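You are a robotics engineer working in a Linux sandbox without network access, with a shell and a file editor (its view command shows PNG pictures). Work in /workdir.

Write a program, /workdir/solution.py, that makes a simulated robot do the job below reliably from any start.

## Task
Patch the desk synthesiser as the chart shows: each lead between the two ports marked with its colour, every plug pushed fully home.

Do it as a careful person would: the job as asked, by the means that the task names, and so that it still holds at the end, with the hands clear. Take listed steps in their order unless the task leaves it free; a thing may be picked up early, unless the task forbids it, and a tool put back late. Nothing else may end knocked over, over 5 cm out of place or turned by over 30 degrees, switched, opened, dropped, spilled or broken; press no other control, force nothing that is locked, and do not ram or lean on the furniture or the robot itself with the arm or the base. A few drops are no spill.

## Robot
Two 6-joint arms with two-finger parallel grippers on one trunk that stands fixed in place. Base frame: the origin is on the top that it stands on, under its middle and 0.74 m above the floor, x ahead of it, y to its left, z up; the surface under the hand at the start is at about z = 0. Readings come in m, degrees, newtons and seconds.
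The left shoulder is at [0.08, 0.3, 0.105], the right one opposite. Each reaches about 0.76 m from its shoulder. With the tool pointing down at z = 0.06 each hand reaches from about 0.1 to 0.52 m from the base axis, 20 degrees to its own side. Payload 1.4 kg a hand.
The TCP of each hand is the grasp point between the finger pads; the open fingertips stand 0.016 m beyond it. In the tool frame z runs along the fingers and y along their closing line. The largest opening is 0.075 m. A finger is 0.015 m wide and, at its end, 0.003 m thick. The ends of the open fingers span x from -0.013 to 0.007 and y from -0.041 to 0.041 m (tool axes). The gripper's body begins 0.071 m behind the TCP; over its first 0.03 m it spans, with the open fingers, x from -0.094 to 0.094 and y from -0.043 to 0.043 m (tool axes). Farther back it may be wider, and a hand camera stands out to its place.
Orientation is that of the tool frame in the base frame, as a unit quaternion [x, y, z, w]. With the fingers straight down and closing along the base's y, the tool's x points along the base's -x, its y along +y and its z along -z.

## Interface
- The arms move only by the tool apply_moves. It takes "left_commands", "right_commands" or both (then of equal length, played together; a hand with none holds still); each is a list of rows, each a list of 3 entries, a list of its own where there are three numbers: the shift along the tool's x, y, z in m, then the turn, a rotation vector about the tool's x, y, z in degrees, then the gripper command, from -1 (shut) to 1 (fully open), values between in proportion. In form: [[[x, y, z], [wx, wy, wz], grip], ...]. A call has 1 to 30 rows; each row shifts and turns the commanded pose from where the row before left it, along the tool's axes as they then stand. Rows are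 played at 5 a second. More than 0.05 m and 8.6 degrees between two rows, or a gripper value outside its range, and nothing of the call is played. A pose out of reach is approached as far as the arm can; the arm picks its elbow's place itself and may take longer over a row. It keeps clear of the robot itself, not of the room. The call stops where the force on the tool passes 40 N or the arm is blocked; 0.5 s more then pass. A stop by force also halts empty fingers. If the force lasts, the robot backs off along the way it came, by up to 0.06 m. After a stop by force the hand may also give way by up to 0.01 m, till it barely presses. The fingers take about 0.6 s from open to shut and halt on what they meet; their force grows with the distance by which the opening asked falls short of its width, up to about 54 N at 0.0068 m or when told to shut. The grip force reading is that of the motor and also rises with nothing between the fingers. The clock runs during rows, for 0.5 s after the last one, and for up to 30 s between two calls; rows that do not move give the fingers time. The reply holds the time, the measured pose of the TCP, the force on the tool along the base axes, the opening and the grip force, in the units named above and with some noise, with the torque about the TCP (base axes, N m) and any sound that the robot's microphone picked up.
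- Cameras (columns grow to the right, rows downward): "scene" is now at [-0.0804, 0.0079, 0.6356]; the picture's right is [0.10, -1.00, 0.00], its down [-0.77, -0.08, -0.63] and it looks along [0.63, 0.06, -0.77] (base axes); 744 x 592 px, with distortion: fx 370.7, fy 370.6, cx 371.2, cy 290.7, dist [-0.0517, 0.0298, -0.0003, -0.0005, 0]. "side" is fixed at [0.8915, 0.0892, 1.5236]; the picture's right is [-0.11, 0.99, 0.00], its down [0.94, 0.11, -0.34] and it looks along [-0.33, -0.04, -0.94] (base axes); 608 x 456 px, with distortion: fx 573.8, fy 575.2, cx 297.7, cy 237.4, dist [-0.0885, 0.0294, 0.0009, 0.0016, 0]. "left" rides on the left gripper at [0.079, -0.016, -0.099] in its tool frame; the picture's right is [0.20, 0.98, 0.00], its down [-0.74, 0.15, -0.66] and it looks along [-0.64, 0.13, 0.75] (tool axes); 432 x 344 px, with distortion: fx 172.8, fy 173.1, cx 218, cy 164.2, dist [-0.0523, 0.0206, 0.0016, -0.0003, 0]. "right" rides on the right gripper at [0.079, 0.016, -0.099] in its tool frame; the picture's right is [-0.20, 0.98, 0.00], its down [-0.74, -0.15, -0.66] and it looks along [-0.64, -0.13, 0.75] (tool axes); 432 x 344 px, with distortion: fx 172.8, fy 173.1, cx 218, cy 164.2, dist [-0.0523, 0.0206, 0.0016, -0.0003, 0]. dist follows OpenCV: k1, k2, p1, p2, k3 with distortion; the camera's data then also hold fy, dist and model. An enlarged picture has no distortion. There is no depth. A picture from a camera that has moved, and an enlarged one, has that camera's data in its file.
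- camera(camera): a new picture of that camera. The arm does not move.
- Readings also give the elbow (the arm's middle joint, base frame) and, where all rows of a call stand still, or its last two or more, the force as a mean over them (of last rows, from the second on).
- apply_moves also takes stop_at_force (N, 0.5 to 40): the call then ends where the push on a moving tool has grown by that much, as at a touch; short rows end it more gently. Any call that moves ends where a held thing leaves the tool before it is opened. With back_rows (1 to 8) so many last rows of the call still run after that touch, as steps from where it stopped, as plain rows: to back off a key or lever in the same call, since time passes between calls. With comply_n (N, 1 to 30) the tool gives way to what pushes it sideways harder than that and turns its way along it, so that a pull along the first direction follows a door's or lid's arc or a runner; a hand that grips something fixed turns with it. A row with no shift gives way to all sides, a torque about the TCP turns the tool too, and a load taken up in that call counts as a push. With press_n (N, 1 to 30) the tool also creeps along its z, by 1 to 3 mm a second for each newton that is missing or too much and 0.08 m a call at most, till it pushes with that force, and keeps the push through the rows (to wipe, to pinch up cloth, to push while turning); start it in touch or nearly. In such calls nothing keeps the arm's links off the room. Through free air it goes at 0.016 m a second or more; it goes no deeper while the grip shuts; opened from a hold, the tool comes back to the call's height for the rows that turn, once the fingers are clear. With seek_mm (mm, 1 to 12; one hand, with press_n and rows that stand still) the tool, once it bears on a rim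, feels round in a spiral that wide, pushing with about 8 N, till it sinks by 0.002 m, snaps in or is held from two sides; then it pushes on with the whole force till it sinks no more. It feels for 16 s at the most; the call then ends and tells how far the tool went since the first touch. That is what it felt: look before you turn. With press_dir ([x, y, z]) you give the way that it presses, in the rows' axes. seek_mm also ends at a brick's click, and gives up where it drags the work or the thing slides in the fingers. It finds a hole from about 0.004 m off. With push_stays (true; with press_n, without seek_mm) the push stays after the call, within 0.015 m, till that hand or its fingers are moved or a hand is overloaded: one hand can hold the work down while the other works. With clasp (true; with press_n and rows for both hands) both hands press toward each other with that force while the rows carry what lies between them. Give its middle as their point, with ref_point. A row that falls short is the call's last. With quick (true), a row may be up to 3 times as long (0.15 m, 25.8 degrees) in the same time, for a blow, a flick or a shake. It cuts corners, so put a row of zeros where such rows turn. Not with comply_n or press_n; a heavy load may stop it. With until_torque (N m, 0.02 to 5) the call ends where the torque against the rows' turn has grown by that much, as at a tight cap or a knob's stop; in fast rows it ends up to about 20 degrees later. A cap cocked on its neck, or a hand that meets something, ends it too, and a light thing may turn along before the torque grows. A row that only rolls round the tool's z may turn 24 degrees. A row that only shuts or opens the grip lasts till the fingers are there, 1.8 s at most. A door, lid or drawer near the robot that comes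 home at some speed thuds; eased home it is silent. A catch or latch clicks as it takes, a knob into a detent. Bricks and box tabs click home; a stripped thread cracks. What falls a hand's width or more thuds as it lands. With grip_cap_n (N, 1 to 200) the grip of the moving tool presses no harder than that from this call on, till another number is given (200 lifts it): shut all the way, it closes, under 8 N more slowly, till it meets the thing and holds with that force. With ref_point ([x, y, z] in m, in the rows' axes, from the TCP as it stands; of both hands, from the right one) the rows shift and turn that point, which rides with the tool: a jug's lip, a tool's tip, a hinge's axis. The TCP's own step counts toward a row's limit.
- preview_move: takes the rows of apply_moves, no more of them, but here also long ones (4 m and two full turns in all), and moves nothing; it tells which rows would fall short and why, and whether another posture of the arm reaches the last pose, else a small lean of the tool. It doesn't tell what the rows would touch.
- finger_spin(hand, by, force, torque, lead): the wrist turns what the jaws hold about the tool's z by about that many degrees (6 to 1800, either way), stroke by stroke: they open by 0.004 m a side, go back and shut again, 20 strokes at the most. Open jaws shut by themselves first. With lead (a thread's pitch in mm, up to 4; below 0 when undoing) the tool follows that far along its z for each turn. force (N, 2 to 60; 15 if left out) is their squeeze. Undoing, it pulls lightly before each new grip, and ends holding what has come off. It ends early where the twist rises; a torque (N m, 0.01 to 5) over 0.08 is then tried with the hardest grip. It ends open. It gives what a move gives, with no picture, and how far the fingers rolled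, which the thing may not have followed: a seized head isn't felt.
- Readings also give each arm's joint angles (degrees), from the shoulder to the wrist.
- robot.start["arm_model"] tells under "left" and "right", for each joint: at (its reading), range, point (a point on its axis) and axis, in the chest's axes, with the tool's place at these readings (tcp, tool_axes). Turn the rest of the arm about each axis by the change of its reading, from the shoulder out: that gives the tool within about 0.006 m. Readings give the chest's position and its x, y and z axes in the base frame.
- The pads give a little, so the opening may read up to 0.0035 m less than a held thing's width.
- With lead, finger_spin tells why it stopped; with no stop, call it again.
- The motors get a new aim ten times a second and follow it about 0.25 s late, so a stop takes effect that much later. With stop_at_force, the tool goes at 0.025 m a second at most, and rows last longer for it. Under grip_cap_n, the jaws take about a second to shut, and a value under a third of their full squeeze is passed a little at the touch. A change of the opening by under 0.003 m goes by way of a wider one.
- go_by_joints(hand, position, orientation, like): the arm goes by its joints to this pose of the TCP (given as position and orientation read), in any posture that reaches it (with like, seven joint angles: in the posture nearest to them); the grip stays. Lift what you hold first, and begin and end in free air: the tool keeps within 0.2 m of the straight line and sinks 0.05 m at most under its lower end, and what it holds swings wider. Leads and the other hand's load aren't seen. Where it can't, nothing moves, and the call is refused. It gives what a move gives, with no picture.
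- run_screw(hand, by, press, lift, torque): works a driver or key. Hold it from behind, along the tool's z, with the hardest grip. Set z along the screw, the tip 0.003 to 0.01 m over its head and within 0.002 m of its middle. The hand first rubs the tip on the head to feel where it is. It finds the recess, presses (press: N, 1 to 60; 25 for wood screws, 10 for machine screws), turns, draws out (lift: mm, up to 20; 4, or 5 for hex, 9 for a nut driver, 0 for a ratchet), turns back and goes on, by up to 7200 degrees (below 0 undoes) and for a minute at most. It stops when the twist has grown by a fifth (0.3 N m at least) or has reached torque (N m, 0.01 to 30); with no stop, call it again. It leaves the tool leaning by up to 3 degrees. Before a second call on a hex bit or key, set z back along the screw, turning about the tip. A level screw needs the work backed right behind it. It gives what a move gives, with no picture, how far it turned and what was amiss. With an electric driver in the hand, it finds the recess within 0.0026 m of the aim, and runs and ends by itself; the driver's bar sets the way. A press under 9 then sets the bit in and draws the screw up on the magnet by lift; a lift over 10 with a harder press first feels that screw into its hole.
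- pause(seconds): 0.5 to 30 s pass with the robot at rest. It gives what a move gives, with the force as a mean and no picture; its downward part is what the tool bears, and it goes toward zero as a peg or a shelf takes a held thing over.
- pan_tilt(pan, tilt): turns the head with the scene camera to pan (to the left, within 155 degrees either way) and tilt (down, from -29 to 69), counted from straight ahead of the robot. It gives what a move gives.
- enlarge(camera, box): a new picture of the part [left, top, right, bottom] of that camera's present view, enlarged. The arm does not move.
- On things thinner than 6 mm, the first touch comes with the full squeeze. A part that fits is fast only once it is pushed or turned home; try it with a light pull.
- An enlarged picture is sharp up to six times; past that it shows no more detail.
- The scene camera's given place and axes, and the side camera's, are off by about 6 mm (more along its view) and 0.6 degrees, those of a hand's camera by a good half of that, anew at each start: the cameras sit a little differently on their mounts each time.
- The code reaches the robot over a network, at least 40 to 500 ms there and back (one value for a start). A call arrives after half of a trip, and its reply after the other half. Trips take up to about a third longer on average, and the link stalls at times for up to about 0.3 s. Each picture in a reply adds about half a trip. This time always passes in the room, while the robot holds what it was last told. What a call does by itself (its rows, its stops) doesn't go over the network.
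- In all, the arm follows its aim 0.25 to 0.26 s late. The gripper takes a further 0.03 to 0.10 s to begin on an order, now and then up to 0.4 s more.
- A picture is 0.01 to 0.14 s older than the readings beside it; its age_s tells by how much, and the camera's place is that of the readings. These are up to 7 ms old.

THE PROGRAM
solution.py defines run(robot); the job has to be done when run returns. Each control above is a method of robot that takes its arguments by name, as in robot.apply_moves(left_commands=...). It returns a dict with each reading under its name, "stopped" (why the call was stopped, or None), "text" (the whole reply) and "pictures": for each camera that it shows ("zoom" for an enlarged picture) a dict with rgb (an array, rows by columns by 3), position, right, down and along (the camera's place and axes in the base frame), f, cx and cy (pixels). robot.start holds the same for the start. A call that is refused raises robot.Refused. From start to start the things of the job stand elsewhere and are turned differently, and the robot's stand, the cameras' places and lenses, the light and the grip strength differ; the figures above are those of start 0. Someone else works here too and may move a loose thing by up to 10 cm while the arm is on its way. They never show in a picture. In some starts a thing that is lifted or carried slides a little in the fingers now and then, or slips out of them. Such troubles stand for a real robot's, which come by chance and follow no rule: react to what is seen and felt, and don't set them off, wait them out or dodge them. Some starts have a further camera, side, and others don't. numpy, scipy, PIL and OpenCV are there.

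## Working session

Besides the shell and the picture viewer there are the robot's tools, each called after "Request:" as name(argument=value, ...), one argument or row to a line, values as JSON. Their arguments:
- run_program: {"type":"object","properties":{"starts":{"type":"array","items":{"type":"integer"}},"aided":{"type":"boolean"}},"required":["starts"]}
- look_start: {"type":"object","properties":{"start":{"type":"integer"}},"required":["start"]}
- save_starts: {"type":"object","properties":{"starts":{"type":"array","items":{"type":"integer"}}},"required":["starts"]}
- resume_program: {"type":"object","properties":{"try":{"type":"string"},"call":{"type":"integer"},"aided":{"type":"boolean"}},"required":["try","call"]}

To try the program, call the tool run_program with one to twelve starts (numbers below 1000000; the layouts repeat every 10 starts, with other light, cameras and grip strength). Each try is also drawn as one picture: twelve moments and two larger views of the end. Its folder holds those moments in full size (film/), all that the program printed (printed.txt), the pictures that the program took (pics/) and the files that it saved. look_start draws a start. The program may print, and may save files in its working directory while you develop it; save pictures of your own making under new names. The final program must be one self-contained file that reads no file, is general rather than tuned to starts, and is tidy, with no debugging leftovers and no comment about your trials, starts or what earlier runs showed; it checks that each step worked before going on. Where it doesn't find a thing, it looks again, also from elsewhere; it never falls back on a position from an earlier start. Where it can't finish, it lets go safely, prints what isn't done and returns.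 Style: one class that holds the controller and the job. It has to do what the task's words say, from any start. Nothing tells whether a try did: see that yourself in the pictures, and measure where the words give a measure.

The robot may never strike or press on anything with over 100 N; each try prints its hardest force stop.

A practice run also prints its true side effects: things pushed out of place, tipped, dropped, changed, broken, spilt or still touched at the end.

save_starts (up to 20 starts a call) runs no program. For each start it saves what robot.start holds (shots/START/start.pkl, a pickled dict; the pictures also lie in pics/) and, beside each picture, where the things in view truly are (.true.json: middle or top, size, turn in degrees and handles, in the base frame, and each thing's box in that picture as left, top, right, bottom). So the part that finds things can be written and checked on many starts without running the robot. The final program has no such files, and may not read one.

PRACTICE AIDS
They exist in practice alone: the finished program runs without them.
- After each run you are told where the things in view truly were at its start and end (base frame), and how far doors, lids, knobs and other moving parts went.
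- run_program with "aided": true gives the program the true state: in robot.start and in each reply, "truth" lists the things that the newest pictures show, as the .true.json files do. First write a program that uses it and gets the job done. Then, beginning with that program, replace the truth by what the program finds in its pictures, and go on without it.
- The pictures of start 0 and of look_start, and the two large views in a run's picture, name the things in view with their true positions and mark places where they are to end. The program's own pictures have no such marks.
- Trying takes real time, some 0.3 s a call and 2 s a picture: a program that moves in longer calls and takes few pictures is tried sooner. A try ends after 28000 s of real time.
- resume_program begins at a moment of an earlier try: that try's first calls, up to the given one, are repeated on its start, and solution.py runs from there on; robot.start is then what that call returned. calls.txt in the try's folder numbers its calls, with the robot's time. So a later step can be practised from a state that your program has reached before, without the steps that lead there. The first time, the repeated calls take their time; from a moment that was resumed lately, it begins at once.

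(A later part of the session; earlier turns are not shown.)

```bash
cd /workdir && cat src/e_plan.py src/f_steps.py
```

```text
    # Choosing postures

    @staticmethod
    def grasp_pose(point, axis, slant, approach):
        """The tool pose that holds a plug from the approach direction, its axis slant off the fingers."""
        sin, cos = np.sin(slant)[..., None], np.cos(slant)[..., None]
        x, z = sin * axis - cos * np.sign(sin) * approach, cos * axis + abs(sin) * approach
        axes = np.stack([x, np.cross(z, x), z], -1)
        return pose(point - axis * BODY / 2 - axes @ PINCH, axes)

    @staticmethod
    def approaches(axis, angles):
        """Directions square to a plug: round a standing one, or to either side of straight down."""
        first = X if axis[2] < -0.9 else -Z
        return turn(-axis, angles) @ unit(first - (first @ axis) * axis)

    @staticmethod
    def slant(arm):
        return np.arctan2(arm.grasp.axis[0], arm.grasp.axis[2])

    def upright(self, arm, tip, heading):
        """The tool pose that stands the held plug upright with its tip at a place."""
        grasp = arm.grasp
        axes = aimed(heading, self.slant(arm)) @ turn(unit(np.cross(grasp.axis, Y)), -grasp.axis[1])
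        return pose(tip - axes @ (grasp.point + SHAFT * grasp.axis), axes)

    def awkwardness(self, arm, tools, skip):
        """A cost of tool poses for nearness to joint limits and to things; infinite if impossible."""
        joints = self.joints_for(arm, tools)
        raised = self.joints_for(arm, shifted(tools, 0.045 * Z))
        margin = np.minimum(np.minimum(joints, raised) - JOINT_LOW, JOINT_HIGH - np.maximum(joints, raised))
        margin = (margin * [1, 1, 0.4, 1, 1, 1]).min(-1)
        cost = np.full(margin.shape, np.inf)
        able = margin > 3 * DEG
        gap = self.clearance(arm, joints[able], 0.026, skip, working=True)
        brush = np.maximum(self.brush(arm, joints[able]), self.brush(arm, raised[able]))
        cost[able] = (2 * ramp(margin[able], 14 * DEG, 3 * DEG) ** 2 + 3 * ramp(gap, 0.014, 0.003) ** 2 + 1000 * brush
                      + 20 * self.tangle(tools[able], skip) + np.where((gap < 0.003) | (brush > 0.006), np.inf, 0))
        return cost

    def pick_options(self, arm, plug):
        """For each slant, the cost and the approach angle of the best way to take the plug."""
        standing = plug.axis[2] < -0.9
        reach = 180 if standing else 20 + 100 * plug.axis[2] ** 2
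        angles = np.linspace(-reach, reach, 73 if standing else 11) * DEG
        tools = self.grasp_pose(plug.point, plug.axis, SLANTS[:, None], self.approaches(plug.axis, angles))
        cost = self.awkwardness(arm, tools, plug) + 20 * tools[..., 2, 1] ** 2
        return cost.min(1), angles[cost.argmin(1)]

    def entry_cost(self, arm, tools, plug, port):
        """The cost of tool poses at a port, where the hand keeps to its side and the head camera sees past it."""
        sight = unit((self.hole(port) - self.camera_frame("scene")[:3, 3])[:2])
        facing = unit(tools[..., :2, 2])
        return (self.awkwardness(arm, tools, plug) + 2 * (facing @ sight) ** 2
                + np.where(facing[..., 1] * arm.side > 0, np.inf, 0))

    def entry_options(self, arm, plug, port):
        """For each slant, the cost of the best way to start the plug into the port."""
        approaches = self.approaches(-Z, -arm.side * HEADINGS[HEADINGS > 0])
        tools = self.grasp_pose(self.hole(port) + 0.018 * Z, -Z, SLANTS[STANDS, None], approaches)
        cost = np.full(len(SLANTS), np.inf)
        cost[STANDS] = self.entry_cost(arm, tools, plug, port).min(1) + 1.5 * abs(SLANTS[STANDS] - 40 * DEG)
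        return cost

    def next_ports(self, plug):
        """The plug's own port, and the free ones where it may wait for another hand, with the cost from there on."""
        taken = {each.port for each in self.plugs} | {plug.mate.goal}
        anchors = PORTS[list({plug.mate.goal, plug.mate.port} - {None})]
        last = [self.entry_options(arm, plug, plug.goal) for arm in self.arms.values()]
        onward = {port: 3 + 3 * norm(PORTS[port] - PORTS[plug.goal])
                  + min((self.entry_options(arm, plug, port) + cost).min() for arm, cost in zip(self.arms.values(), last))
                  for port in range(len(PORTS)) if port not in taken and norm(PORTS[port] - anchors).max() < SPAN}
        return {**onward, plug.goal: 0}

    def port_routes(self, plug):
        """Ways for a held plug into a port: each has an arm, the port and a cost for each slant."""
        return [SimpleNamespace(arm=arm, port=port, cost=self.entry_options(arm, plug, port) + onward)
                for port, onward in self.next_ports(plug).items() for arm in self.arms.values()]

    def lay_places(self, plug, near):
        """Points and axes for the plug to lie at on free, level ground, and a cost for each."""
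        x, y, heading = grid(np.arange(0.26, 0.56, 0.04), np.arange(-0.6, 0.61, 0.04), HEADINGS[::4]).reshape(-1, 3).T
        points, axes = np.c_[x, y, 0 * x], turn(Z, heading) @ X
        bed = points[:, None] + np.linspace(-0.2, 0.04, 9)[:, None] * axes[:, None]
        heights = self.ground(bed[:, 5:, None] + 0.02 * np.array([X, -X, Y, -Y]))
        points[:, 2] = heights.max((1, 2)) + BODY_RADIUS
        able = (np.ptp(heights, axis=(1, 2)) == 0) & (points[:, 2] < PANEL_Z)
        cost = 10 * norm((points - near)[:, :2])
        if plug.mate.port is None:
            able &= self.ground(bed).max(1) < PANEL_Z
            cost -= axes @ plug.axis
        else:
            bed, away = bed[:, 5:], points - plug.mate.point
            able &= norm(away) < SPAN - 0.04
            cost -= dot(axes, unit(away))
        able &= (abs(into(self.mat, bed)[..., :2] + [0.3, 0]) < [0.44, 0.6]).all((1, 2)) & (self.chart_distance(bed).min(1) > 0.04)
        for other in self.plugs:
            if other.colour != plug.colour and other.point is not None and other.port is None:
                cost += 5 * ramp(line_distance(bed, other.point + SHAFT * other.axis, other.point - 0.18 * other.axis).min(1), 0.07, 0.02)
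        best = np.flatnonzero(able)[np.argsort(cost[able])[:400]]
        return points[best], axes[best], cost[best]

    def lay_routes(self, arm, plug, routes):
        """Ways to lay the plug down anew, so that it can be taken for a port even if it swings a little."""
        points, axes, onward = self.lay_places(plug, plug.point)
        costs = [self.awkwardness(arm, self.grasp_pose(points[:, None], (axes @ turn(Z, swing))[:, None], SLANTS, -Z), plug)
                 for swing in (0, -25 * DEG, 25 * DEG)]
        entries = np.min([route.cost for route in routes if route.arm is arm], 0)
        onward = 8 + onward + (costs[0] + entries).min(1) + sum(np.minimum((cost + entries).min(1), 6) for cost in costs[1:])
        return [SimpleNamespace(arm=arm, port=None, point=points[i], axis=axes[i], cost=costs[0][i] + onward[i])
                for i in np.flatnonzero(np.isfinite(onward))]

    def plan(self, plug):
        """The cheapest way to take the plug and bring it to its port, or nearer to that."""
        taking = {hand: self.pick_options(arm, plug) for hand, arm in self.arms.items()}

        def costs(route):
            return route.cost + taking[route.arm.hand][0]

        routes = self.port_routes(plug)
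        if plug.port is None and min(costs(route).min() for route in routes) > 8:
            routes += self.lay_routes(self.arms[min(taking, key=lambda hand: taking[hand][0].min())], plug, routes)
        best = min(routes, key=lambda route: costs(route).min())
        choice = costs(best).argmin()
        best.total, best.slant, best.angle = costs(best)[choice], SLANTS[choice], taking[best.arm.hand][1][choice]
        return best

    def lead_order(self):
        """The leads in the order in which the hands reach least over finished ones."""
        def covered(early, late):
            loop = np.linspace(*PORTS[self.wanted[early]], 9)
            return sum(ramp(line_distance(loop, port, port + 0.16 * side * Y), 0.07, 0.02).sum()
                       for port, side in zip(PORTS[sorted(self.wanted[late])], (-1, 1)))

        cover = {pair: covered(*pair) for pair in itertools.permutations(self.wanted, 2)}
        return min(itertools.permutations(self.wanted), key=lambda order: sum(map(cover.get, itertools.combinations(order, 2))))

    # Getting ready

    def viewpoints(self, arm, targets):
        """Safe postures that show the hand's camera most of the targets past the shut fingers.

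        Returns their joints, the camera's place from the targets' middle, and the share that shows.
        """
        joints = self.random.uniform([-75, -16, 22, -60, -82, -112], [75, 60, 120, 82, 82, 112], (60000, 6)) * DEG
        tools = self.chain(arm, joints + arm.errors[:6])[0]
        cameras = tools @ arm.mount
        local = (targets - cameras[:, None, :3, 3]) @ cameras[:, :3, :3]
        across, down = np.moveaxis(local[..., :2] / np.maximum(local[..., 2:], 1e-3), -1, 0)
        fingers = (down > -0.33) & (abs(across) < 0.3 + 0.55 * down + 0.3 * (down > 0.3))
        share = ((abs(across) < 1.2) & (abs(down) < 0.93) & ~fingers).mean(1)
        able = share > 0.5
        if not self.wanted:
            able &= -arm.side * joints[:, 0] < 20 * DEG
        able[able] = (self.clearance(arm, joints[able], 0.01) > 0.045) & (self.brush(arm, joints[able]) == 0)
        if not able.any():
            raise Setback(f"the {arm.hand} hand finds no place to look from")
        return joints[able], cameras[able, :3, 3] - targets.mean(0), share[able]

    def calibrate(self, arm):
        """Looks at the panel from unlike postures to learn where the hand truly is."""
        options, eyes, share = self.viewpoints(arm, out_of(self.synth, PORTS))
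        options = options[(share > 0.85) & (norm(eyes) < 0.33) & (unit(eyes)[:, 2] > 0.45)]
        visited = [self.joints(arm)]
        while len(arm.sightings) < 7:
            if len(visited) > 14 or not len(options):
                raise Setback(f"the {arm.hand} hand's camera does not make out the panel")
            visited.append(options[np.argmax(norm((options[:, None] - visited) * [2, 2, 1, 1, 1, 1]).min(1))])
            self.travel(arm, visited[-1])
            view = self.look(arm.hand, out_of(self.synth, PORTS), 0.03)
            if len(arm.sightings) < 4:
                seen = self.search_panel(view, self.synth, 0.05, np.arange(-8, 9, 2) * DEG)
                view.frame = self.synth @ np.linalg.inv(seen) @ view.frame
            if self.register(view, 0.01) >= 4 and self.register(view) >= 10:
                self.learn_errors(arm, view)

    def study_chart(self):
        """Reads the chart, which stands between the arms and faces away from the head."""
        targets = out_of(self.chart, grid([-0.22, -0.155, -0.09], np.linspace(-0.23, 0.11, 7), [0]).reshape(-1, 3))
        for attempt in range(8):
            arm = self.arms["right" if attempt % 2 else "left"]
            with contextlib.suppress(Setback):
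                options, eyes, share = self.viewpoints(arm, targets)
                self.travel(arm, options[np.argmax(3 * share + unit(eyes) @ SHEET_AXES[:, 2])])
                self.read_chart(self.look(arm.hand, targets))
            self.rest(arm)
            if self.wanted:
                return
        raise Setback("the chart could not be read")

    def prepare(self):
        self.find_panel()
        for arm in self.arms.values():
            arm.grip = -0.9
            self.rest(arm)
        for arm in self.arms.values():
            self.calibrate(arm)
            self.rest(arm)
        self.study_chart()
        for colour in self.wanted:
            ends = [SimpleNamespace(colour=colour, point=None, axis=None, port=None, goal=None, home=False) for _ in range(2)]
            ends[0].mate, ends[1].mate = ends[::-1]
            self.plugs += ends

    # Finding the leads

    def survey(self, colour, thorough=True):
        """Finds the loose plugs of a lead."""
        loose = [plug for plug in self.plugs if plug.colour == colour and plug.port is None]
        found, rounds = [], self.search_rounds(colour, loose)
        for _ in range(99 if thorough else 2):
            if len(found) < len(loose):
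                self.spot_plugs(colour, next(rounds, []), found, len(loose))
        for plug, fit in itertools.zip_longest(loose, found):
            plug.point, plug.axis = (fit.point, fit.axis) if fit else (None, None)

    def search_rounds(self, colour, loose):
        """Guesses at loose plugs: where they were, in the head camera's view, then in the hands' views."""
        yield [SimpleNamespace(camera="scene", resting=self.middle(plug), score=1) for plug in loose if plug.point is not None]
        middles = [np.array([0.4, y, MAT_Z + BODY_RADIUS]) for y in (-0.44, 0, 0.44)]
        self.overview = self.overview or [self.look("scene", middle, 0.24) for middle in middles]
        yield [guess for view, middle in zip(self.overview, middles) for guess in self.likely_plugs(view, colour, middle, 0.3)]
        patches = [out_of(self.synth, np.array(place)) for place in
                   ([0.11, -0.09, -0.04], [0.11, 0.09, -0.04], [-0.02, 0, 0], [-0.02, -0.28, -0.04], [-0.02, 0.28, -0.04])]
        patches = [np.array([x, y, 0.01]) for x in (0.2, 0.42, 0.02) for y in (0.53, -0.53)] + patches
        known = [plug.point for plug in self.plugs if plug.colour == colour and plug.point is not None]
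        if known:
            patches = [patch for patch in sorted(patches, key=lambda patch: norm(patch - known[0])) if norm(patch - known[0]) < 0.5]
        for patch in patches:
            arm = self.arms["left" if patch[1] > self.synth[1, 3] - 0.01 else "right"]
            with contextlib.suppress(Setback):
                options, eyes, share = self.viewpoints(arm, patch + grid([-0.1, 0, 0.1], [-0.1, 0, 0.1], [0]).reshape(-1, 3))
                cost = 10 * norm(eyes - [0.02, 0, 0.25]) - 5 * share + 0.3 * norm(options - self.joints(arm))
                self.reach(arm, options[cost.argmin()], 0.004)
                yield self.likely_plugs(self.look(arm.hand, patch, 0.2), colour, patch, 0.2)

    def close_views(self, arm, target, radius=0.05):
        return [self.look(camera, target, radius) for camera in (arm.hand, "scene")]

    def refit(self, views, plug):
        """Fits a loose plug anew in close views, near where it was thought to be."""
        def place(tries):
            axes = unit(axis + tries[:, 3:])
            return middle + tries[:, :3] + axes * BODY / 2, axes

        middle, axis, middles = self.middle(plug), plug.axis, []
        for view, spread in zip(views, ((0.005, 0.15), (0.003, 0.04))):
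            point, axis = self.scatter_fit([view], plug.colour, place, np.repeat(spread, 3))
            middle = point - axis * BODY / 2
            middles.append(middle)
        fit = self.edge_fit(views, plug.colour, point, axis, (), middles[0] - middle, 0.002)
        return self.rested(views, plug.colour, fit, 0.002)

    def spot_hanging(self, views, colour, spot):
        """The place near the spot at which an upright plug shows best in all the views."""
        offsets = np.arange(-0.048, 0.049, 0.004)
        points = spot + grid(offsets, offsets, offsets[3:-3])
        scores = [self.plug_scores(view, colour, points, -Z, 0.003).mean(-1) for view in views]
        total = scores[0] * (0.2 + maximum_filter(scores[1], 5))
        return points[np.unravel_index(total.argmax(), total.shape)]

    def gauge(self, plug):
        """How far the plug's shoulder stands above its port, and how well it shows there."""
        view = self.look("scene", self.hole(plug.port) + 0.02 * Z, 0.08)
        self.register(view)
        heights = np.arange(-0.002, SHAFT, 0.00025)
        points = self.hole(plug.port) + heights[:, None] * Z
        places, _, station = self.outline(points, -Z, view.frame[:3, 3])
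        scores = self.plug_scores(view, plug.colour, points, -Z, 0.0007)[:, station < 0].mean(1)
        return heights[scores.argmax()], scores.max()
```

```bash
cd /workdir && cat src/g_hand.py src/h_job.py dev.py x5.py mk.sh
```

```text
    # Handling a plug

    def clench(self, arm, plug, point):
        """Shuts the fingers on the plug, whose point the arm reckons to be at this place."""
        tool = self.tool(arm)
        self.set_fingers(arm, 0)
        if not 0.0105 < self.opening(arm) < 0.015:
            raise Setback(f"the {plug.colour} plug is not between the fingers")
        arm.held = plug
        arm.grasp = SimpleNamespace(point=into(tool, point) * [1, 0, 1], axis=unit(plug.axis @ tool[:3, :3] * [1, 0, 1]))

    def take(self, plug):
        """Looks at a lying or standing plug from close by and grips it; returns the plan for it."""
        drift, arm = 0, None
        for _ in range(4):
            plan = self.plan(plug)
            if np.isinf(plan.total):
                raise Setback(f"a {plug.colour} plug lies where no hand can take it")
            grasp = self.grasp_pose(plug.point + drift, plug.axis, plan.slant, self.approaches(plug.axis, plan.angle))
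            back = Z if plug.port is None else -grasp[:3, 2]
            ready = self.joints_for(plan.arm, shifted(grasp, 0.04 * back))
            if arm is plan.arm and abs(ready - self.joints(arm)).max() < 12 * DEG:
                break
            arm = plan.arm
            if plug.point[2] < PANEL_Z - 0.005:
                self.reach(arm, ready, 0.027)
            else:
                self.reach(arm, self.joints_for(arm, shifted(grasp, 0.04 * back + 0.11 * Z)), 0.027)
                self.glide(arm, shifted(grasp, 0.04 * back), 0.02)
            views = self.close_views(arm, plug.point)
            if plug.port is None:
                fit = self.refit(views, plug)
                if fit.score < 0.35:
                    raise Setback(f"a {plug.colour} plug is no longer where it was")
                plug.point, plug.axis, drift = fit.point, fit.axis, fit.drift
            else:
                self.register(views[0])
                drift = out_of(self.camera_frame(arm.hand), into(views[0].frame, plug.point)) - plug.point
        else:
            raise Setback(f"a {plug.colour} plug does not show clearly")
        self.glide(arm, shifted(grasp, 0.014 * back))
        self.steer(arm, self.tool(arm), shifted(grasp, 0.007 * back))
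        self.settle(arm, grasp, 0.0015, 3)
        self.clench(arm, plug, plug.point + drift)
        plan.drift = drift
        return plan

    def lift(self, arm):
        """Lifts the held plug off the ground, or draws it out of its port."""
        plug, start = arm.held, self.tool(arm)
        if plug.port is not None:
            depth = PANEL_Z + SHAFT - plug.point[2]
            for force in np.arange(3, 24, 2):
                risen = self.tool(arm)[2, 3] - start[2, 3]
                if risen > depth - 0.002:
                    break
                self.bear(arm, shifted(start, (risen + 0.003) * Z), -force)
            else:
                raise Setback(f"the {plug.colour} plug does not come out of its port")
        plug.port = None
        self.glide(arm, self.raised(arm, start, 0.05, ALOFT if plug.point[2] > PANEL_Z else 0.05))
        self.sight_held(arm)

    def raised(self, arm, tool, least, most):
        """The tool pose moved up by as much, between least and most, as the held lead allows."""
        tools = shifted(tool, np.linspace(most, least, 12)[:, None] * Z)
        return tools[np.argmax(np.r_[self.span(arm, tools[:-1]) < SPAN, True])]

    def hang(self, arm, spot):
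        """Holds the plug up level, so that its mate hangs at a spot above the panel."""
        yaws, angles = grid(np.arange(-45, 46, 15) * DEG, HEADINGS).reshape(-1, 2).T
        frames = turn(Z, yaws - arm.side * 90 * DEG) @ turn(X, angles)
        tools = self.grasp_pose(spot + DROP * Z + TRAIL * frames[..., 0], frames[..., 0], self.slant(arm), -frames[..., 2])
        cost = self.awkwardness(arm, shifted(tools, -0.04 * Z), arm.held) + 2 * abs(yaws) + abs(angles)
        if np.isinf(cost.min()):
            raise Setback(f"the {arm.held.colour} plug sits too askew in the fingers")
        joints = self.joints_for(arm, tools[cost.argmin()])
        if self.tool(arm)[2, 3] < 0.15:
            self.travel(arm, np.r_[self.joints(arm)[0], joints[1:]])
        self.travel(arm, joints)
        self.sight_held(arm)

    def catch(self, arm, plug, spot):
        """Grips the plug that hangs near the spot, once it has all but stopped swinging."""
        def grasp():
            approach = self.approaches(plug.axis, -arm.side * 90 * DEG)
            return self.grasp_pose(plug.point + drift, plug.axis, np.array(54 * DEG), approach)

        plug.point, plug.axis, drift = spot, -Z, 0
        self.reach(arm, self.joints_for(arm, shifted(grasp(), 0.07 * arm.side * Y)), 0.04)
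        self.reading = self.robot.pause(seconds=10)
        views = self.close_views(arm, spot, 0.085)
        plug.point = self.spot_hanging(views, plug.colour, spot)
        for back in (0.025, 0, 0, 0, 0, 0, 0):
            before, fit = self.middle(plug) + drift, self.refit(views, plug)
            if fit.score < 0.3 or fit.axis[2] > -0.9:
                raise Setback(f"the hanging {plug.colour} plug does not show")
            plug.point, plug.axis, drift = fit.point, fit.axis, fit.drift
            miss = into(self.tool(arm), self.middle(plug) + drift) - PINCH
            if not back and norm(self.middle(plug) + drift - before) > 0.004:
                self.reading = self.robot.pause(seconds=4)
            elif norm(miss * [1, 0.4, 1]) < 0.0035:
                return self.clench(arm, plug, plug.point + drift)
            goal = shifted(grasp(), (back - 0.001) * arm.side * Y)
            if norm(miss) > 0.012:
                self.glide(arm, goal)
            self.settle(arm, goal, 0.002 + back, 2)
            views = self.close_views(arm, plug.point)
        raise Setback(f"the hanging {plug.colour} plug does not keep still")

    def hover(self, arm, tip):
        """Holds the plug upright over a place, above the finished leads, from the hand's own side."""
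        headings = -arm.side * np.arange(60, 121, 10) * DEG
        tools = self.upright(arm, np.append(tip[:2], PANEL_Z + ALOFT), headings)
        cost = np.minimum(self.awkwardness(arm, tools, arm.held), 99) + np.cos(headings) ** 2
        self.travel(arm, self.joints_for(arm, tools[cost.argmin()]))

    def sight_held(self, arm, hole=None):
        """Measures how the plug sits in the fingers; near a hole, also the tool's error there."""
        tool, grasp, slack = self.tool(arm), arm.grasp, 0.0005
        if hole is None:
            views = [self.look(arm.hand, out_of(tool, grasp.point), 0.05)]
        else:
            views = self.close_views(arm, hole + 0.015 * Z, 0.06)
            if self.register(views[0]) < 4:
                slack = 0.002
        fix = views[0].frame @ np.linalg.inv(self.camera_frame(arm.hand))
        tool = fix @ tool

        def place(tries):
            axes = turn(Y, tries[:, 3]) @ grasp.axis
            return out_of(tool, self.middle(grasp) + tries[:, :3] + axes * BODY / 2), axes @ tool[:3, :3].T

        across = tool[:3, 1]
        ties = [(station, across, across @ tool[:3, 3], 2 * slack) for station in (0, -BODY)]
        start = self.scatter_fit(views, arm.held.colour, place, np.array([0.002, 0.0007, 0.002, 0.06]))
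        fit = self.edge_fit(views, arm.held.colour, *start, ties, slack=slack)
        if fit.score < 0.3:
            raise Setback(f"the {arm.held.colour} plug does not show in the fingers")
        arm.grasp = SimpleNamespace(point=into(tool, fit.point + fit.drift), axis=fit.axis @ tool[:3, :3])
        return shifted(fix, -fit.drift)

    def tip(self, arm):
        return out_of(self.tool(arm), arm.grasp.point + SHAFT * arm.grasp.axis)

    def enter(self, arm, port):
        """Steers the held plug's tip into the port; returns the hole as the arm reckons it."""
        plug = arm.held
        cost = self.entry_cost(arm, self.upright(arm, self.hole(port) - 0.009 * Z, HEADINGS), plug, port)
        if np.isinf(cost.min()):
            raise Setback(f"the {plug.colour} plug sits too askew in the fingers")
        heading = HEADINGS[cost.argmin()]
        self.travel(arm, self.joints_for(arm, self.raised(arm, self.upright(arm, self.hole(port), heading), 0.036, ALOFT)))
        with contextlib.suppress(Setback):
            self.track_panel()
        hole = self.hole(port)
        for _ in range(4):
            self.glide(arm, self.upright(arm, hole + 0.019 * Z, heading))
            for height in (0.009, 0.005):
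                hole = into(self.sight_held(arm, self.hole(port)), self.hole(port))
                self.settle(arm, self.upright(arm, hole + height * Z, heading), 0.0015, 2)
            for height in (0.004, 0.003, 0.002, 0.002):
                if norm((self.tip(arm) - hole)[:2]) > 0.0008:
                    self.steer(arm, self.tool(arm), self.upright(arm, hole + height * Z, heading))
            for depth in (0.001, 0.005, 0.008, 0.008):
                if hole[2] - self.tip(arm)[2] < 0.005:
                    self.steer(arm, self.tool(arm), self.upright(arm, hole - depth * Z, heading))
            hole = into(self.sight_held(arm, self.hole(port)), self.hole(port))
            miss = self.tip(arm) - hole
            if miss[2] < -0.003 and norm(miss[:2]) < 0.002:
                plug.port, plug.point, plug.axis = port, self.hole(port) + (SHAFT + miss[2]) * Z, -Z
                return hole
            self.glide(arm, self.upright(arm, hole + 0.035 * Z, heading))
        raise Setback(f"the {plug.colour} plug does not go into its port")

    def bear(self, arm, goal, force):
        """Aims the soft joints so far past a pose that the plug presses down there with a force."""
        joints = self.joints_for(arm, goal)
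        tool, points, axes = self.chain(arm, joints + arm.errors[:6])
        torques = dot(np.cross(out_of(tool, arm.grasp.point) - points, -force * Z), axes)
        self.play(arm, [np.clip(joints + torques / STIFFNESS, JOINT_LOW, JOINT_HIGH + 2 * DEG)], 0.005, 2 * DEG)

    def push(self, arm, hole, deepest):
        """Pushes the entered plug on, to that depth or as far as the hand has room, or till it snaps home."""
        plug, depths = arm.held, np.linspace(0.008, deepest, 12)
        heading = np.arctan2(-self.tool(arm)[0, 1], self.tool(arm)[1, 1])
        joints = self.joints_for(arm, self.upright(arm, hole - depths[:, None] * Z, heading))
        deepest = depths[np.argmax(np.r_[self.clearance(arm, joints, 0.014, plug, tips=False)[1:] < 0.004, True])]
        for force in (1, 2, 3.5, 5, 7, 9, 11, 13, 15, 17, 19, 22):
            depth = hole[2] - self.tip(arm)[2]
            if plug.home or depth + 0.004 > deepest < SHAFT:
                break
            self.bear(arm, self.upright(arm, hole - min(depth + 0.002, deepest) * Z, heading), force)
            plug.home = "snap" in self.reading["text"]
        plug.point = self.hole(plug.port) + (0 if plug.home else max(SHAFT - depth, 0)) * Z
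        self.bear(arm, self.tool(arm), 0)

    def seat(self, arm, hole):
        """Pushes the entered plug home, with a steeper hold if the hand lacks room."""
        plug = arm.held
        self.push(arm, hole, SHAFT)
        if plug.home:
            return
        point, side = out_of(self.tool(arm), arm.grasp.point), np.sign(arm.grasp.axis[0])
        slants, skews = grid(np.arange(15, 45, 5) * DEG, np.arange(-30, 31, 5) * DEG).reshape(-1, 2).T
        approaches = turn(Z, skews) @ unit(self.tool(arm)[:3, 2] * [1, 1, 0])
        tools = self.grasp_pose(hole + 0.002 * Z, -Z, side * slants, approaches)
        goal = shifted(tools[np.argmin(self.awkwardness(arm, tools, plug) + 2 * abs(skews) - slants)], (point - hole) * Z)
        self.set_fingers(arm, 0.022)
        arm.held = None
        self.glide(arm, shifted(goal, 0.004 * Z))
        self.settle(arm, goal, 0.0015, 3)
        self.clench(arm, plug, point)
        self.push(arm, hole, SHAFT)

    def lay(self, arm, point, axis):
        """Sets the held plug down flat."""
        goal = self.grasp_pose(point, axis, self.slant(arm), -Z)
        self.travel(arm, self.joints_for(arm, shifted(goal, 0.04 * Z)))
        self.glide(arm, shifted(goal, 0.008 * Z))
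        self.settle(arm, goal, 0.002, 3)
        arm.held.point, arm.held.axis = point, axis

    def let_go(self, arm):
        """Opens the fingers and draws them up and back, off the plug and its cable."""
        self.set_fingers(arm, 0.024)
        arm.held = None
        tool = self.tool(arm)
        self.glide(arm, shifted(tool, 0.03 * Z - 0.015 * tool[:3, 2]))
        self.glide(arm, shifted(tool, 0.14 * Z - 0.04 * tool[:3, 2]), 0.02)

    # The job

    def port_for(self, arm):
        """The port that this hand, as it holds its plug, does best to put it in."""
        def cost(port):
            return onward[port] + self.entry_cost(arm, self.upright(arm, self.hole(port) - 0.009 * Z, HEADINGS), arm.held, port).min()

        onward = self.next_ports(arm.held)
        return min(onward, key=cost)

    def pick(self, colour):
        """Takes up the plug of the lead that is next in turn."""
        self.track_panel()
        self.survey(colour)
        ends = [plug for plug in self.plugs if plug.colour == colour]
        choices = ([plug for plug in ends if plug.port is None and plug.point is not None]
                   or [plug for plug in ends if plug.port is not None and not plug.home])
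        if not choices:
            raise Setback(f"a {colour} plug was not found")
        if all(plug.port is None for plug in ends):
            near, far = sorted(self.wanted[colour], reverse=bool(choices[0].point[1] > self.synth[1, 3]))
            for plug in ends:
                plug.goal = near
        plug = min(choices, key=lambda plug: self.plan(plug).total)
        plug.mate.goal = next(port for port in self.wanted[colour] if port != plug.goal)
        plan = self.take(plug)
        if plug.port == plug.goal:
            self.seat(plan.arm, self.hole(plug.goal) + plan.drift)
            return self.leave(plan.arm)
        self.lift(plan.arm)
        if plan.port is None:
            self.lay(plan.arm, plan.point, plan.axis)
            self.leave(plan.arm)

    def share(self, arm):
        """Lets the mate of the held plug hang, for the other hand to take it."""
        self.rest(self.other(arm))
        self.track_panel()
        middle = (self.hole(arm.held.goal) + self.hole(arm.held.mate.goal)) / 2
        spot = np.array([0.39, arm.side * np.clip(arm.side * middle[1], 0, 0.04), PANEL_Z + ALOFT + 0.045])
        self.hang(arm, spot)
        self.catch(self.other(arm), arm.held.mate, spot)
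        self.sight_held(self.other(arm))

    def line_up(self):
        """Brings both held plugs upright side by side, one of them over its port; returns that one's arm."""
        lower, upper = sorted(self.arms.values(), key=lambda arm: self.tip(arm)[2])
        self.hover(upper, self.tip(lower) + 0.11 * upper.side * Y)
        shifts = {hand: self.hole(self.port_for(arm)) - self.tip(arm) for hand, arm in self.arms.items()}
        first = min(shifts, key=lambda hand: abs(shifts[hand][1]))
        for arm in sorted(self.arms.values(), key=lambda arm: -arm.side * shifts[first][1]):
            self.hover(arm, self.tip(arm) + shifts[first])
        return self.arms[first]

    def insert(self, arm):
        """Puts the held plug home in its port, or part of the way into another one to wait there."""
        self.sight_held(arm)
        port = self.port_for(arm)
        hole = self.enter(arm, port)
        if port == arm.held.goal:
            self.seat(arm, hole)
        else:
            self.push(arm, hole, 0.02)
        self.leave(arm)

    def leave(self, arm):
        """Lets go of the plug, draws the arm back and checks how a plugged-in plug stands."""
        plug = arm.held
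        self.let_go(arm)
        self.rest(arm)
        if plug.port is not None:
            height, score = self.gauge(plug)
            if not plug.home:
                plug.point = self.hole(plug.port) + height * Z

    def advance(self, colour):
        """Does the next step with the lead, whichever that is for what the hands hold."""
        holding = [arm for arm in self.arms.values() if arm.held]
        if not holding:
            self.pick(colour)
        elif len(holding) == 2:
            self.insert(self.line_up())
        elif holding[0].held.mate.port is None:
            self.share(holding[0])
        else:
            self.insert(holding[0])

    def recover(self):
        """Notes which hands have lost their plug or need it no more, and draws these back."""
        for arm in self.arms.values():
            if arm.held and self.opening(arm) < 0.008:
                arm.held.point, arm.held.port, arm.held = None, None, None
            if not arm.held or arm.held.port is not None:
                if arm.grip < -0.95:
                    self.let_go(arm)
                self.rest(arm)

    def patch(self, order):
        for colour in order:
            for _ in range(12):
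                if all(plug.home for plug in self.plugs if plug.colour == colour):
                    break
                try:
                    self.advance(colour)
                except Setback as setback:
                    self.note(setback)
                    self.recover()

    def note(self, setback):
        print(setback)


import pickle as _pk, time as _time, os as _os, traceback as _tb
np.set_printoptions(precision=4,suppress=True,linewidth=250)
_log=open('log.txt','w'); _t0=_time.time()
def log(*a):
    _log.write(' '.join(str(x) for x in a)+'\n'); _log.flush()
class _Spy:
    def __init__(s,r): s.r=r; s.start=r.start; s.Refused=r.Refused; s.n=0; s.truth=None
    def __getattr__(s,k):
        def f(**kw):
            out=getattr(s.r,k)(**kw); s.n+=1
            if out.get('truth'): s.truth=out['truth']
            if k=='apply_moves':
                extra=[l for l in out['text'].split('\n') if l.strip() and not l.startswith(('left_','right_','chest','head','time','stops so far')) and 'allow a turn' not in l]
                if extra: log('      TEXT',s.n,extra)
            return out
        return f
def _truth(self,colour,near=None):
    t=[x for x in self.robot.truth or [] if x['name']==colour+' patch plug']
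    if near is not None: t=sorted(t,key=lambda x:norm(np.array(x['centre'])-near))[:1]
    return [(list(map(float,x['centre'])),x.get('tilt')) for x in t]
def _wrap(name,after=None,before=None):
    f=getattr(Patcher,name,None)
    if f is None: return
    def g(self,*a,**k):
        if before: before(self,*a,**k)
        r=f(self,*a,**k)
        if after: after(self,r,*a,**k)
        return r
    setattr(Patcher,name,g)
def _short(x):
    if hasattr(x,'hand'): return x.hand
    if hasattr(x,'mate'): return f'{x.colour}@{x.point} ax {None if x.axis is None else x.axis.round(2)} port {x.port}'
    if isinstance(x,float): return round(x/DEG)
    return x
def _stamp(self): return '[#%d t%.0f r%.0f]'%(self.robot.n,self.reading['time'],_time.time()-_t0)
for _n in ('calibrate','study_chart','enter','seat','push','survey','lay','let_go','take','advance','hang','catch','hover','line_up','insert'):
    _wrap(_n,before=lambda self,*a,_n=_n,**k: log(_stamp(self),_n,*map(_short,a)))
def _looked(self,v,*a): v.n=self.robot.n; v.sig=int((v.rgb*255).round().astype(int).sum())
_wrap('look',_looked)
_wrap('register',lambda self,r,v,*a: log('      reg',v.n,r,(1000*((v.frame-v.f0)@[0,0,.125,1])[:3]).round(1)),lambda self,v,*a: setattr(v,'f0',v.frame))
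_wrap('read_chart',lambda self,r,v: (log('chart',v.n,r,self.wanted,None if self.chart is None else (self.chart[:3,3],self.chart[0,1]/DEG)),_dump(self,'chart',[v],None)))
_os.makedirs('fits',exist_ok=True)
def _state(self): return {k:v for k,v in self.__dict__.items() if k not in('robot','reading','lenses','marks')}
def _dump(self,kind,views,args):
    vs=[SimpleNamespace(**{k:x for k,x in v.__dict__.items() if k not in('rgb','layers')}) for v in views]
    _dump.k=getattr(_dump,'k',0)+1
    _pk.dump((kind,vs,args,self.robot.truth,_state(self)),open('fits/%04d_%s_%d.pkl'%(self.robot.n,kind,_dump.k),'wb'))
def _fit(f): return f'c {f.point-0.004*f.axis} ax {f.axis.round(2)} tilt {np.degrees(np.arccos(-f.axis[2])):.0f} dr {(f.drift*1000).round(1)} sc {f.body:.2f} {f.shaft:.2f}'
_depth=[0]
def _edge(self,f,views,colour,point,axis,ties=(),*a,**k):
    if not _depth[0]:
        log('      fit',[v.n for v in views],_fit(f),_truth(self,colour,f.point)); _dump(self,'fit',views,(colour,point,axis,ties,[f]))
_wrap('edge_fit',_edge)
def _spotted(self,f,view,colour,resting):
    _depth[0]=0; log('      ray',view.n,colour,_fit(f),_truth(self,colour,f.point)); _dump(self,'ray',[view],(colour,resting,[f]))
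_wrap('fit_on_ray',_spotted,lambda *a: _depth.__setitem__(0,1))
def _refitted(self,f,views,plug):
    _depth[0]=0; log('      refit',[v.n for v in views],_fit(f),_truth(self,plug.colour,f.point)); _dump(self,'refit',views,(plug,[f]))
_wrap('refit',_refitted,lambda *a: _depth.__setitem__(0,1))
_wrap('plan',lambda self,r,plug: log('    plan',_short(plug),'goal',plug.goal,'->',r.arm.hand,r.port,'slant %.0f angle %.0f cost %.1f'%(r.slant/DEG,r.angle/DEG,r.total),getattr(r,'point',''),getattr(r,'axis','')))
_wrap('gauge',lambda self,r,plug: log('    gauge',self.robot.n,plug.colour,plug.port,plug.home,'h %.1f sc %.2f'%(r[0]*1000,r[1]),_truth(self,plug.colour,plug.point)))
_wrap('bear',lambda self,r,arm,goal,F: log('        bear',self.robot.n,F,'tip',(1000*(self.tip(arm)-PANEL_Z*Z)).round(1),'F',self.reading[arm.hand+'_ft_force']))
_wrap('sight_held',lambda self,r,arm,*a: log('      held',(1000*self.middle(arm.grasp)).round(1),'slant %.1f skew %.1f'%(np.arctan2(arm.grasp.axis[0],arm.grasp.axis[2])/DEG,arm.grasp.axis[1]/DEG),'' if not a else ('miss',(1000*(out_of(r,self.tip(arm))-a[0])).round(1)),'q',(self.joints(arm)/DEG).round()))
def _steered(self,r,arm,now,goal,*a):
    T=self.tool(arm); h=arm.hand
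    log('        steer',self.robot.n,(1000*(goal-now)[:3,3]).round(1),'moved',(1000*(T-self._was)[:3,3]).round(1),'lag',((self.solve(arm,arm.command)-self.joints(arm))/DEG).round(1),'F',self.reading[h+'_ft_force'])
_wrap('steer',_steered,lambda self,arm,*a: setattr(self,'_was',self.tool(arm)))
_wrap('set_fingers',lambda self,r,arm,*a,**k: log('      fingers',self.robot.n,a,self.opening(arm),self.reading[arm.hand+'_grasp_force']))
def save(self,name):
    d=dict(self.__dict__); d.pop('robot'); _pk.dump(d,open(f'state_{name}.pkl','wb')); log(_stamp(self),'SAVED',name)
def restore(robot,path):
    P=Patcher.__new__(Patcher); P.__dict__.update(_pk.load(open(path,'rb'))); P.robot=_Spy(robot)
    return P
Patcher.note=lambda self,s: log(_stamp(self),'SETBACK',s)
def _snap(self,*a):
    _snap.k=getattr(_snap,'k',0)+1; save(self,'%d'%self.robot.n)
_wrap('advance',before=_snap)

_os.makedirs('snaps',exist_ok=True)
def snap(self,tag,at=None,r=0.2):
    v=self.look('scene',self.synth[:3,3]+0.12*Z if at is None else at,r)
    cv2.imwrite('snaps/%04d_%s.jpg'%(self.robot.n,tag),v.rgb[...,::-1]*255)
def snapping(*names):
    for n in names: _wrap(n,lambda self,*a,n=n,**k: snap(self,n))
_wrap('travel',lambda self,r,arm,goal: log('        travel',self.robot.n,arm.hand,(goal/DEG).round(),'span %.3f'%self.span(arm,self.tool(arm)),'open',self.opening(arm)))
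_wrap('spot_hanging',lambda self,r,views,colour,spot: (log('      hanging',r,(1000*(r-spot)).round(),_truth(self,colour,r)),_dump(self,'hang',views,(colour,spot,[SimpleNamespace(point=r,axis=-Z)]))))
_fails=[0,2]
def _note(self,s):
    log(_stamp(self),'SETBACK',s); snap(self,'setback'); _fails[0]+=1
    if _fails[0]>=_fails[1]: raise RuntimeError('enough')
Patcher.note=_note
def run(robot):
  try:
    P=restore(robot,'/workdir/runs/023_start3/state_15.pkl')
    snapping('hang','catch','hover','enter','leave')
    P.patch(['blue'])
  except Exception: log(_tb.format_exc())
#!/bin/bash
cd /workdir; cat src/[a-z]_*.py dev.py $1 > solution.py; python3 -m py_compile solution.py && echo built
```

```bash
cd /workdir && ls && ls runs && cat ed.py p1.py sn.py lg.sh | head -120
```

```text
__pycache__
base.py
c1.py
c2.py
c3.py
c4.py
c5.py
cab.py
cal0.py
cal1.py
dev.py
e1.py
e2.py
e3.py
e4.py
e5.py
e6.py
e7.py
ed.py
film.py
geo0.py
geo1.py
lg.sh
mk.sh
off.py
p1.py
pics
plot.py
pv.py
runs
shots
show.py
sn.py
solution.py
src
src_v1
start0
t1.py
t10.py
t2.py
t3.py
t4.py
t5.py
t6.py
t7.py
t8.py
t9.py
tmp
tools.py
vis.py
x1.py
x2.py
x3.py
x4.py
x5.py
x6.py
x7.py
002_start0
003_start0
004_start0
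005_start0
005_start2
006_start0
006_start2
006_start3
006_start4
007_start2
007_start3
007_start7
008_start2
008_start3
009_start0
009_start1
009_start5
010_start0
010_start1
010_start5
011_start0
011_start1
012_start0
013_start1
014_start1
015_start1
016_start0
016_start1
016_start3
016_start5
017_start3
018_start3
019_start3
020_start3
021_start3
022_start3
023_start3
024_start3
import re,glob
def rep(old,new,n=1):
    hits=[f for f in sorted(glob.glob('/workdir/src/[a-z]_*.py')) if old in open(f).read()]
    assert hits,('missing',old[:70])
    assert n==0 or sum(open(f).read().count(old) for f in hits)==n,('count',old[:70])
    for f in hits:
        s=open(f).read(); open(f,'w').write(s.replace(old,new))
def meth(name,new):
    """replace a whole method"""
    for f in sorted(glob.glob('/workdir/src/[a-z]_*.py')):
        s=open(f).read()
        m=re.search(r'(    @staticmethod\n)?    def '+name+r'\(.*?(?=^    (def|@|#) ?|^def |\Z)',s,re.S|re.M)
        if m and (m.start()==0 or s[m.start()-1]=='\n'):
            open(f,'w').write(s[:m.start()]+(new.strip('\n')+'\n\n' if new.strip() else '')+s[m.end():]); return
    raise Exception('no '+name)
from ed import *
rep('''        axes = [turn(Z, yaw) @ Y * -arm.side for yaw in np.arange(-30, 31, 10) * DEG]
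        tools = np.concatenate([self.grasp_pose(spot + DROP * Z + TRAIL * axis, axis, self.slant(arm),
                                                self.approaches(axis, np.arange(-90, 91, 10) * DEG)) for axis in axes])
        cost = self.awkwardness(arm, tools, arm.held) + tools[:, 2, 1] ** 2 + (tools[:, 0, :3] @ arm.grasp.axis) ** 2
''','''        yaws, angles = grid(np.arange(-45, 46, 15) * DEG, HEADINGS).reshape(-1, 2).T
        frames = turn(Z, yaws - arm.side * 90 * DEG) @ turn(X, angles)
        tools = self.grasp_pose(spot + DROP * Z + TRAIL * frames[..., 0], frames[..., 0], self.slant(arm), -frames[..., 2])
        cost = self.awkwardness(arm, shifted(tools, -0.04 * Z), arm.held) + 2 * abs(yaws) + abs(angles)
''')
rep("spot = np.array([0.41,","spot = np.array([0.39,")
import sys,glob,tools
run,cols,size=sys.argv[1:4]
fs=sorted(glob.glob(f'runs/{run}/snaps/*'))
if sys.argv[4:]: fs=[f for f in fs if any(k in f.split('/')[-1] for k in sys.argv[4:])]
tools.mont(fs,'tmp/o.png',int(cols),tuple(map(int,size.split('x'))))
#!/bin/bash
# brief log
grep -E "SETBACK|Error|File |take |enter |lay |gauge|TEXT|advance|synth" runs/$1/log.txt | grep -v -E "advance|snap'\]" | cut -c1-${2:-150}
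```

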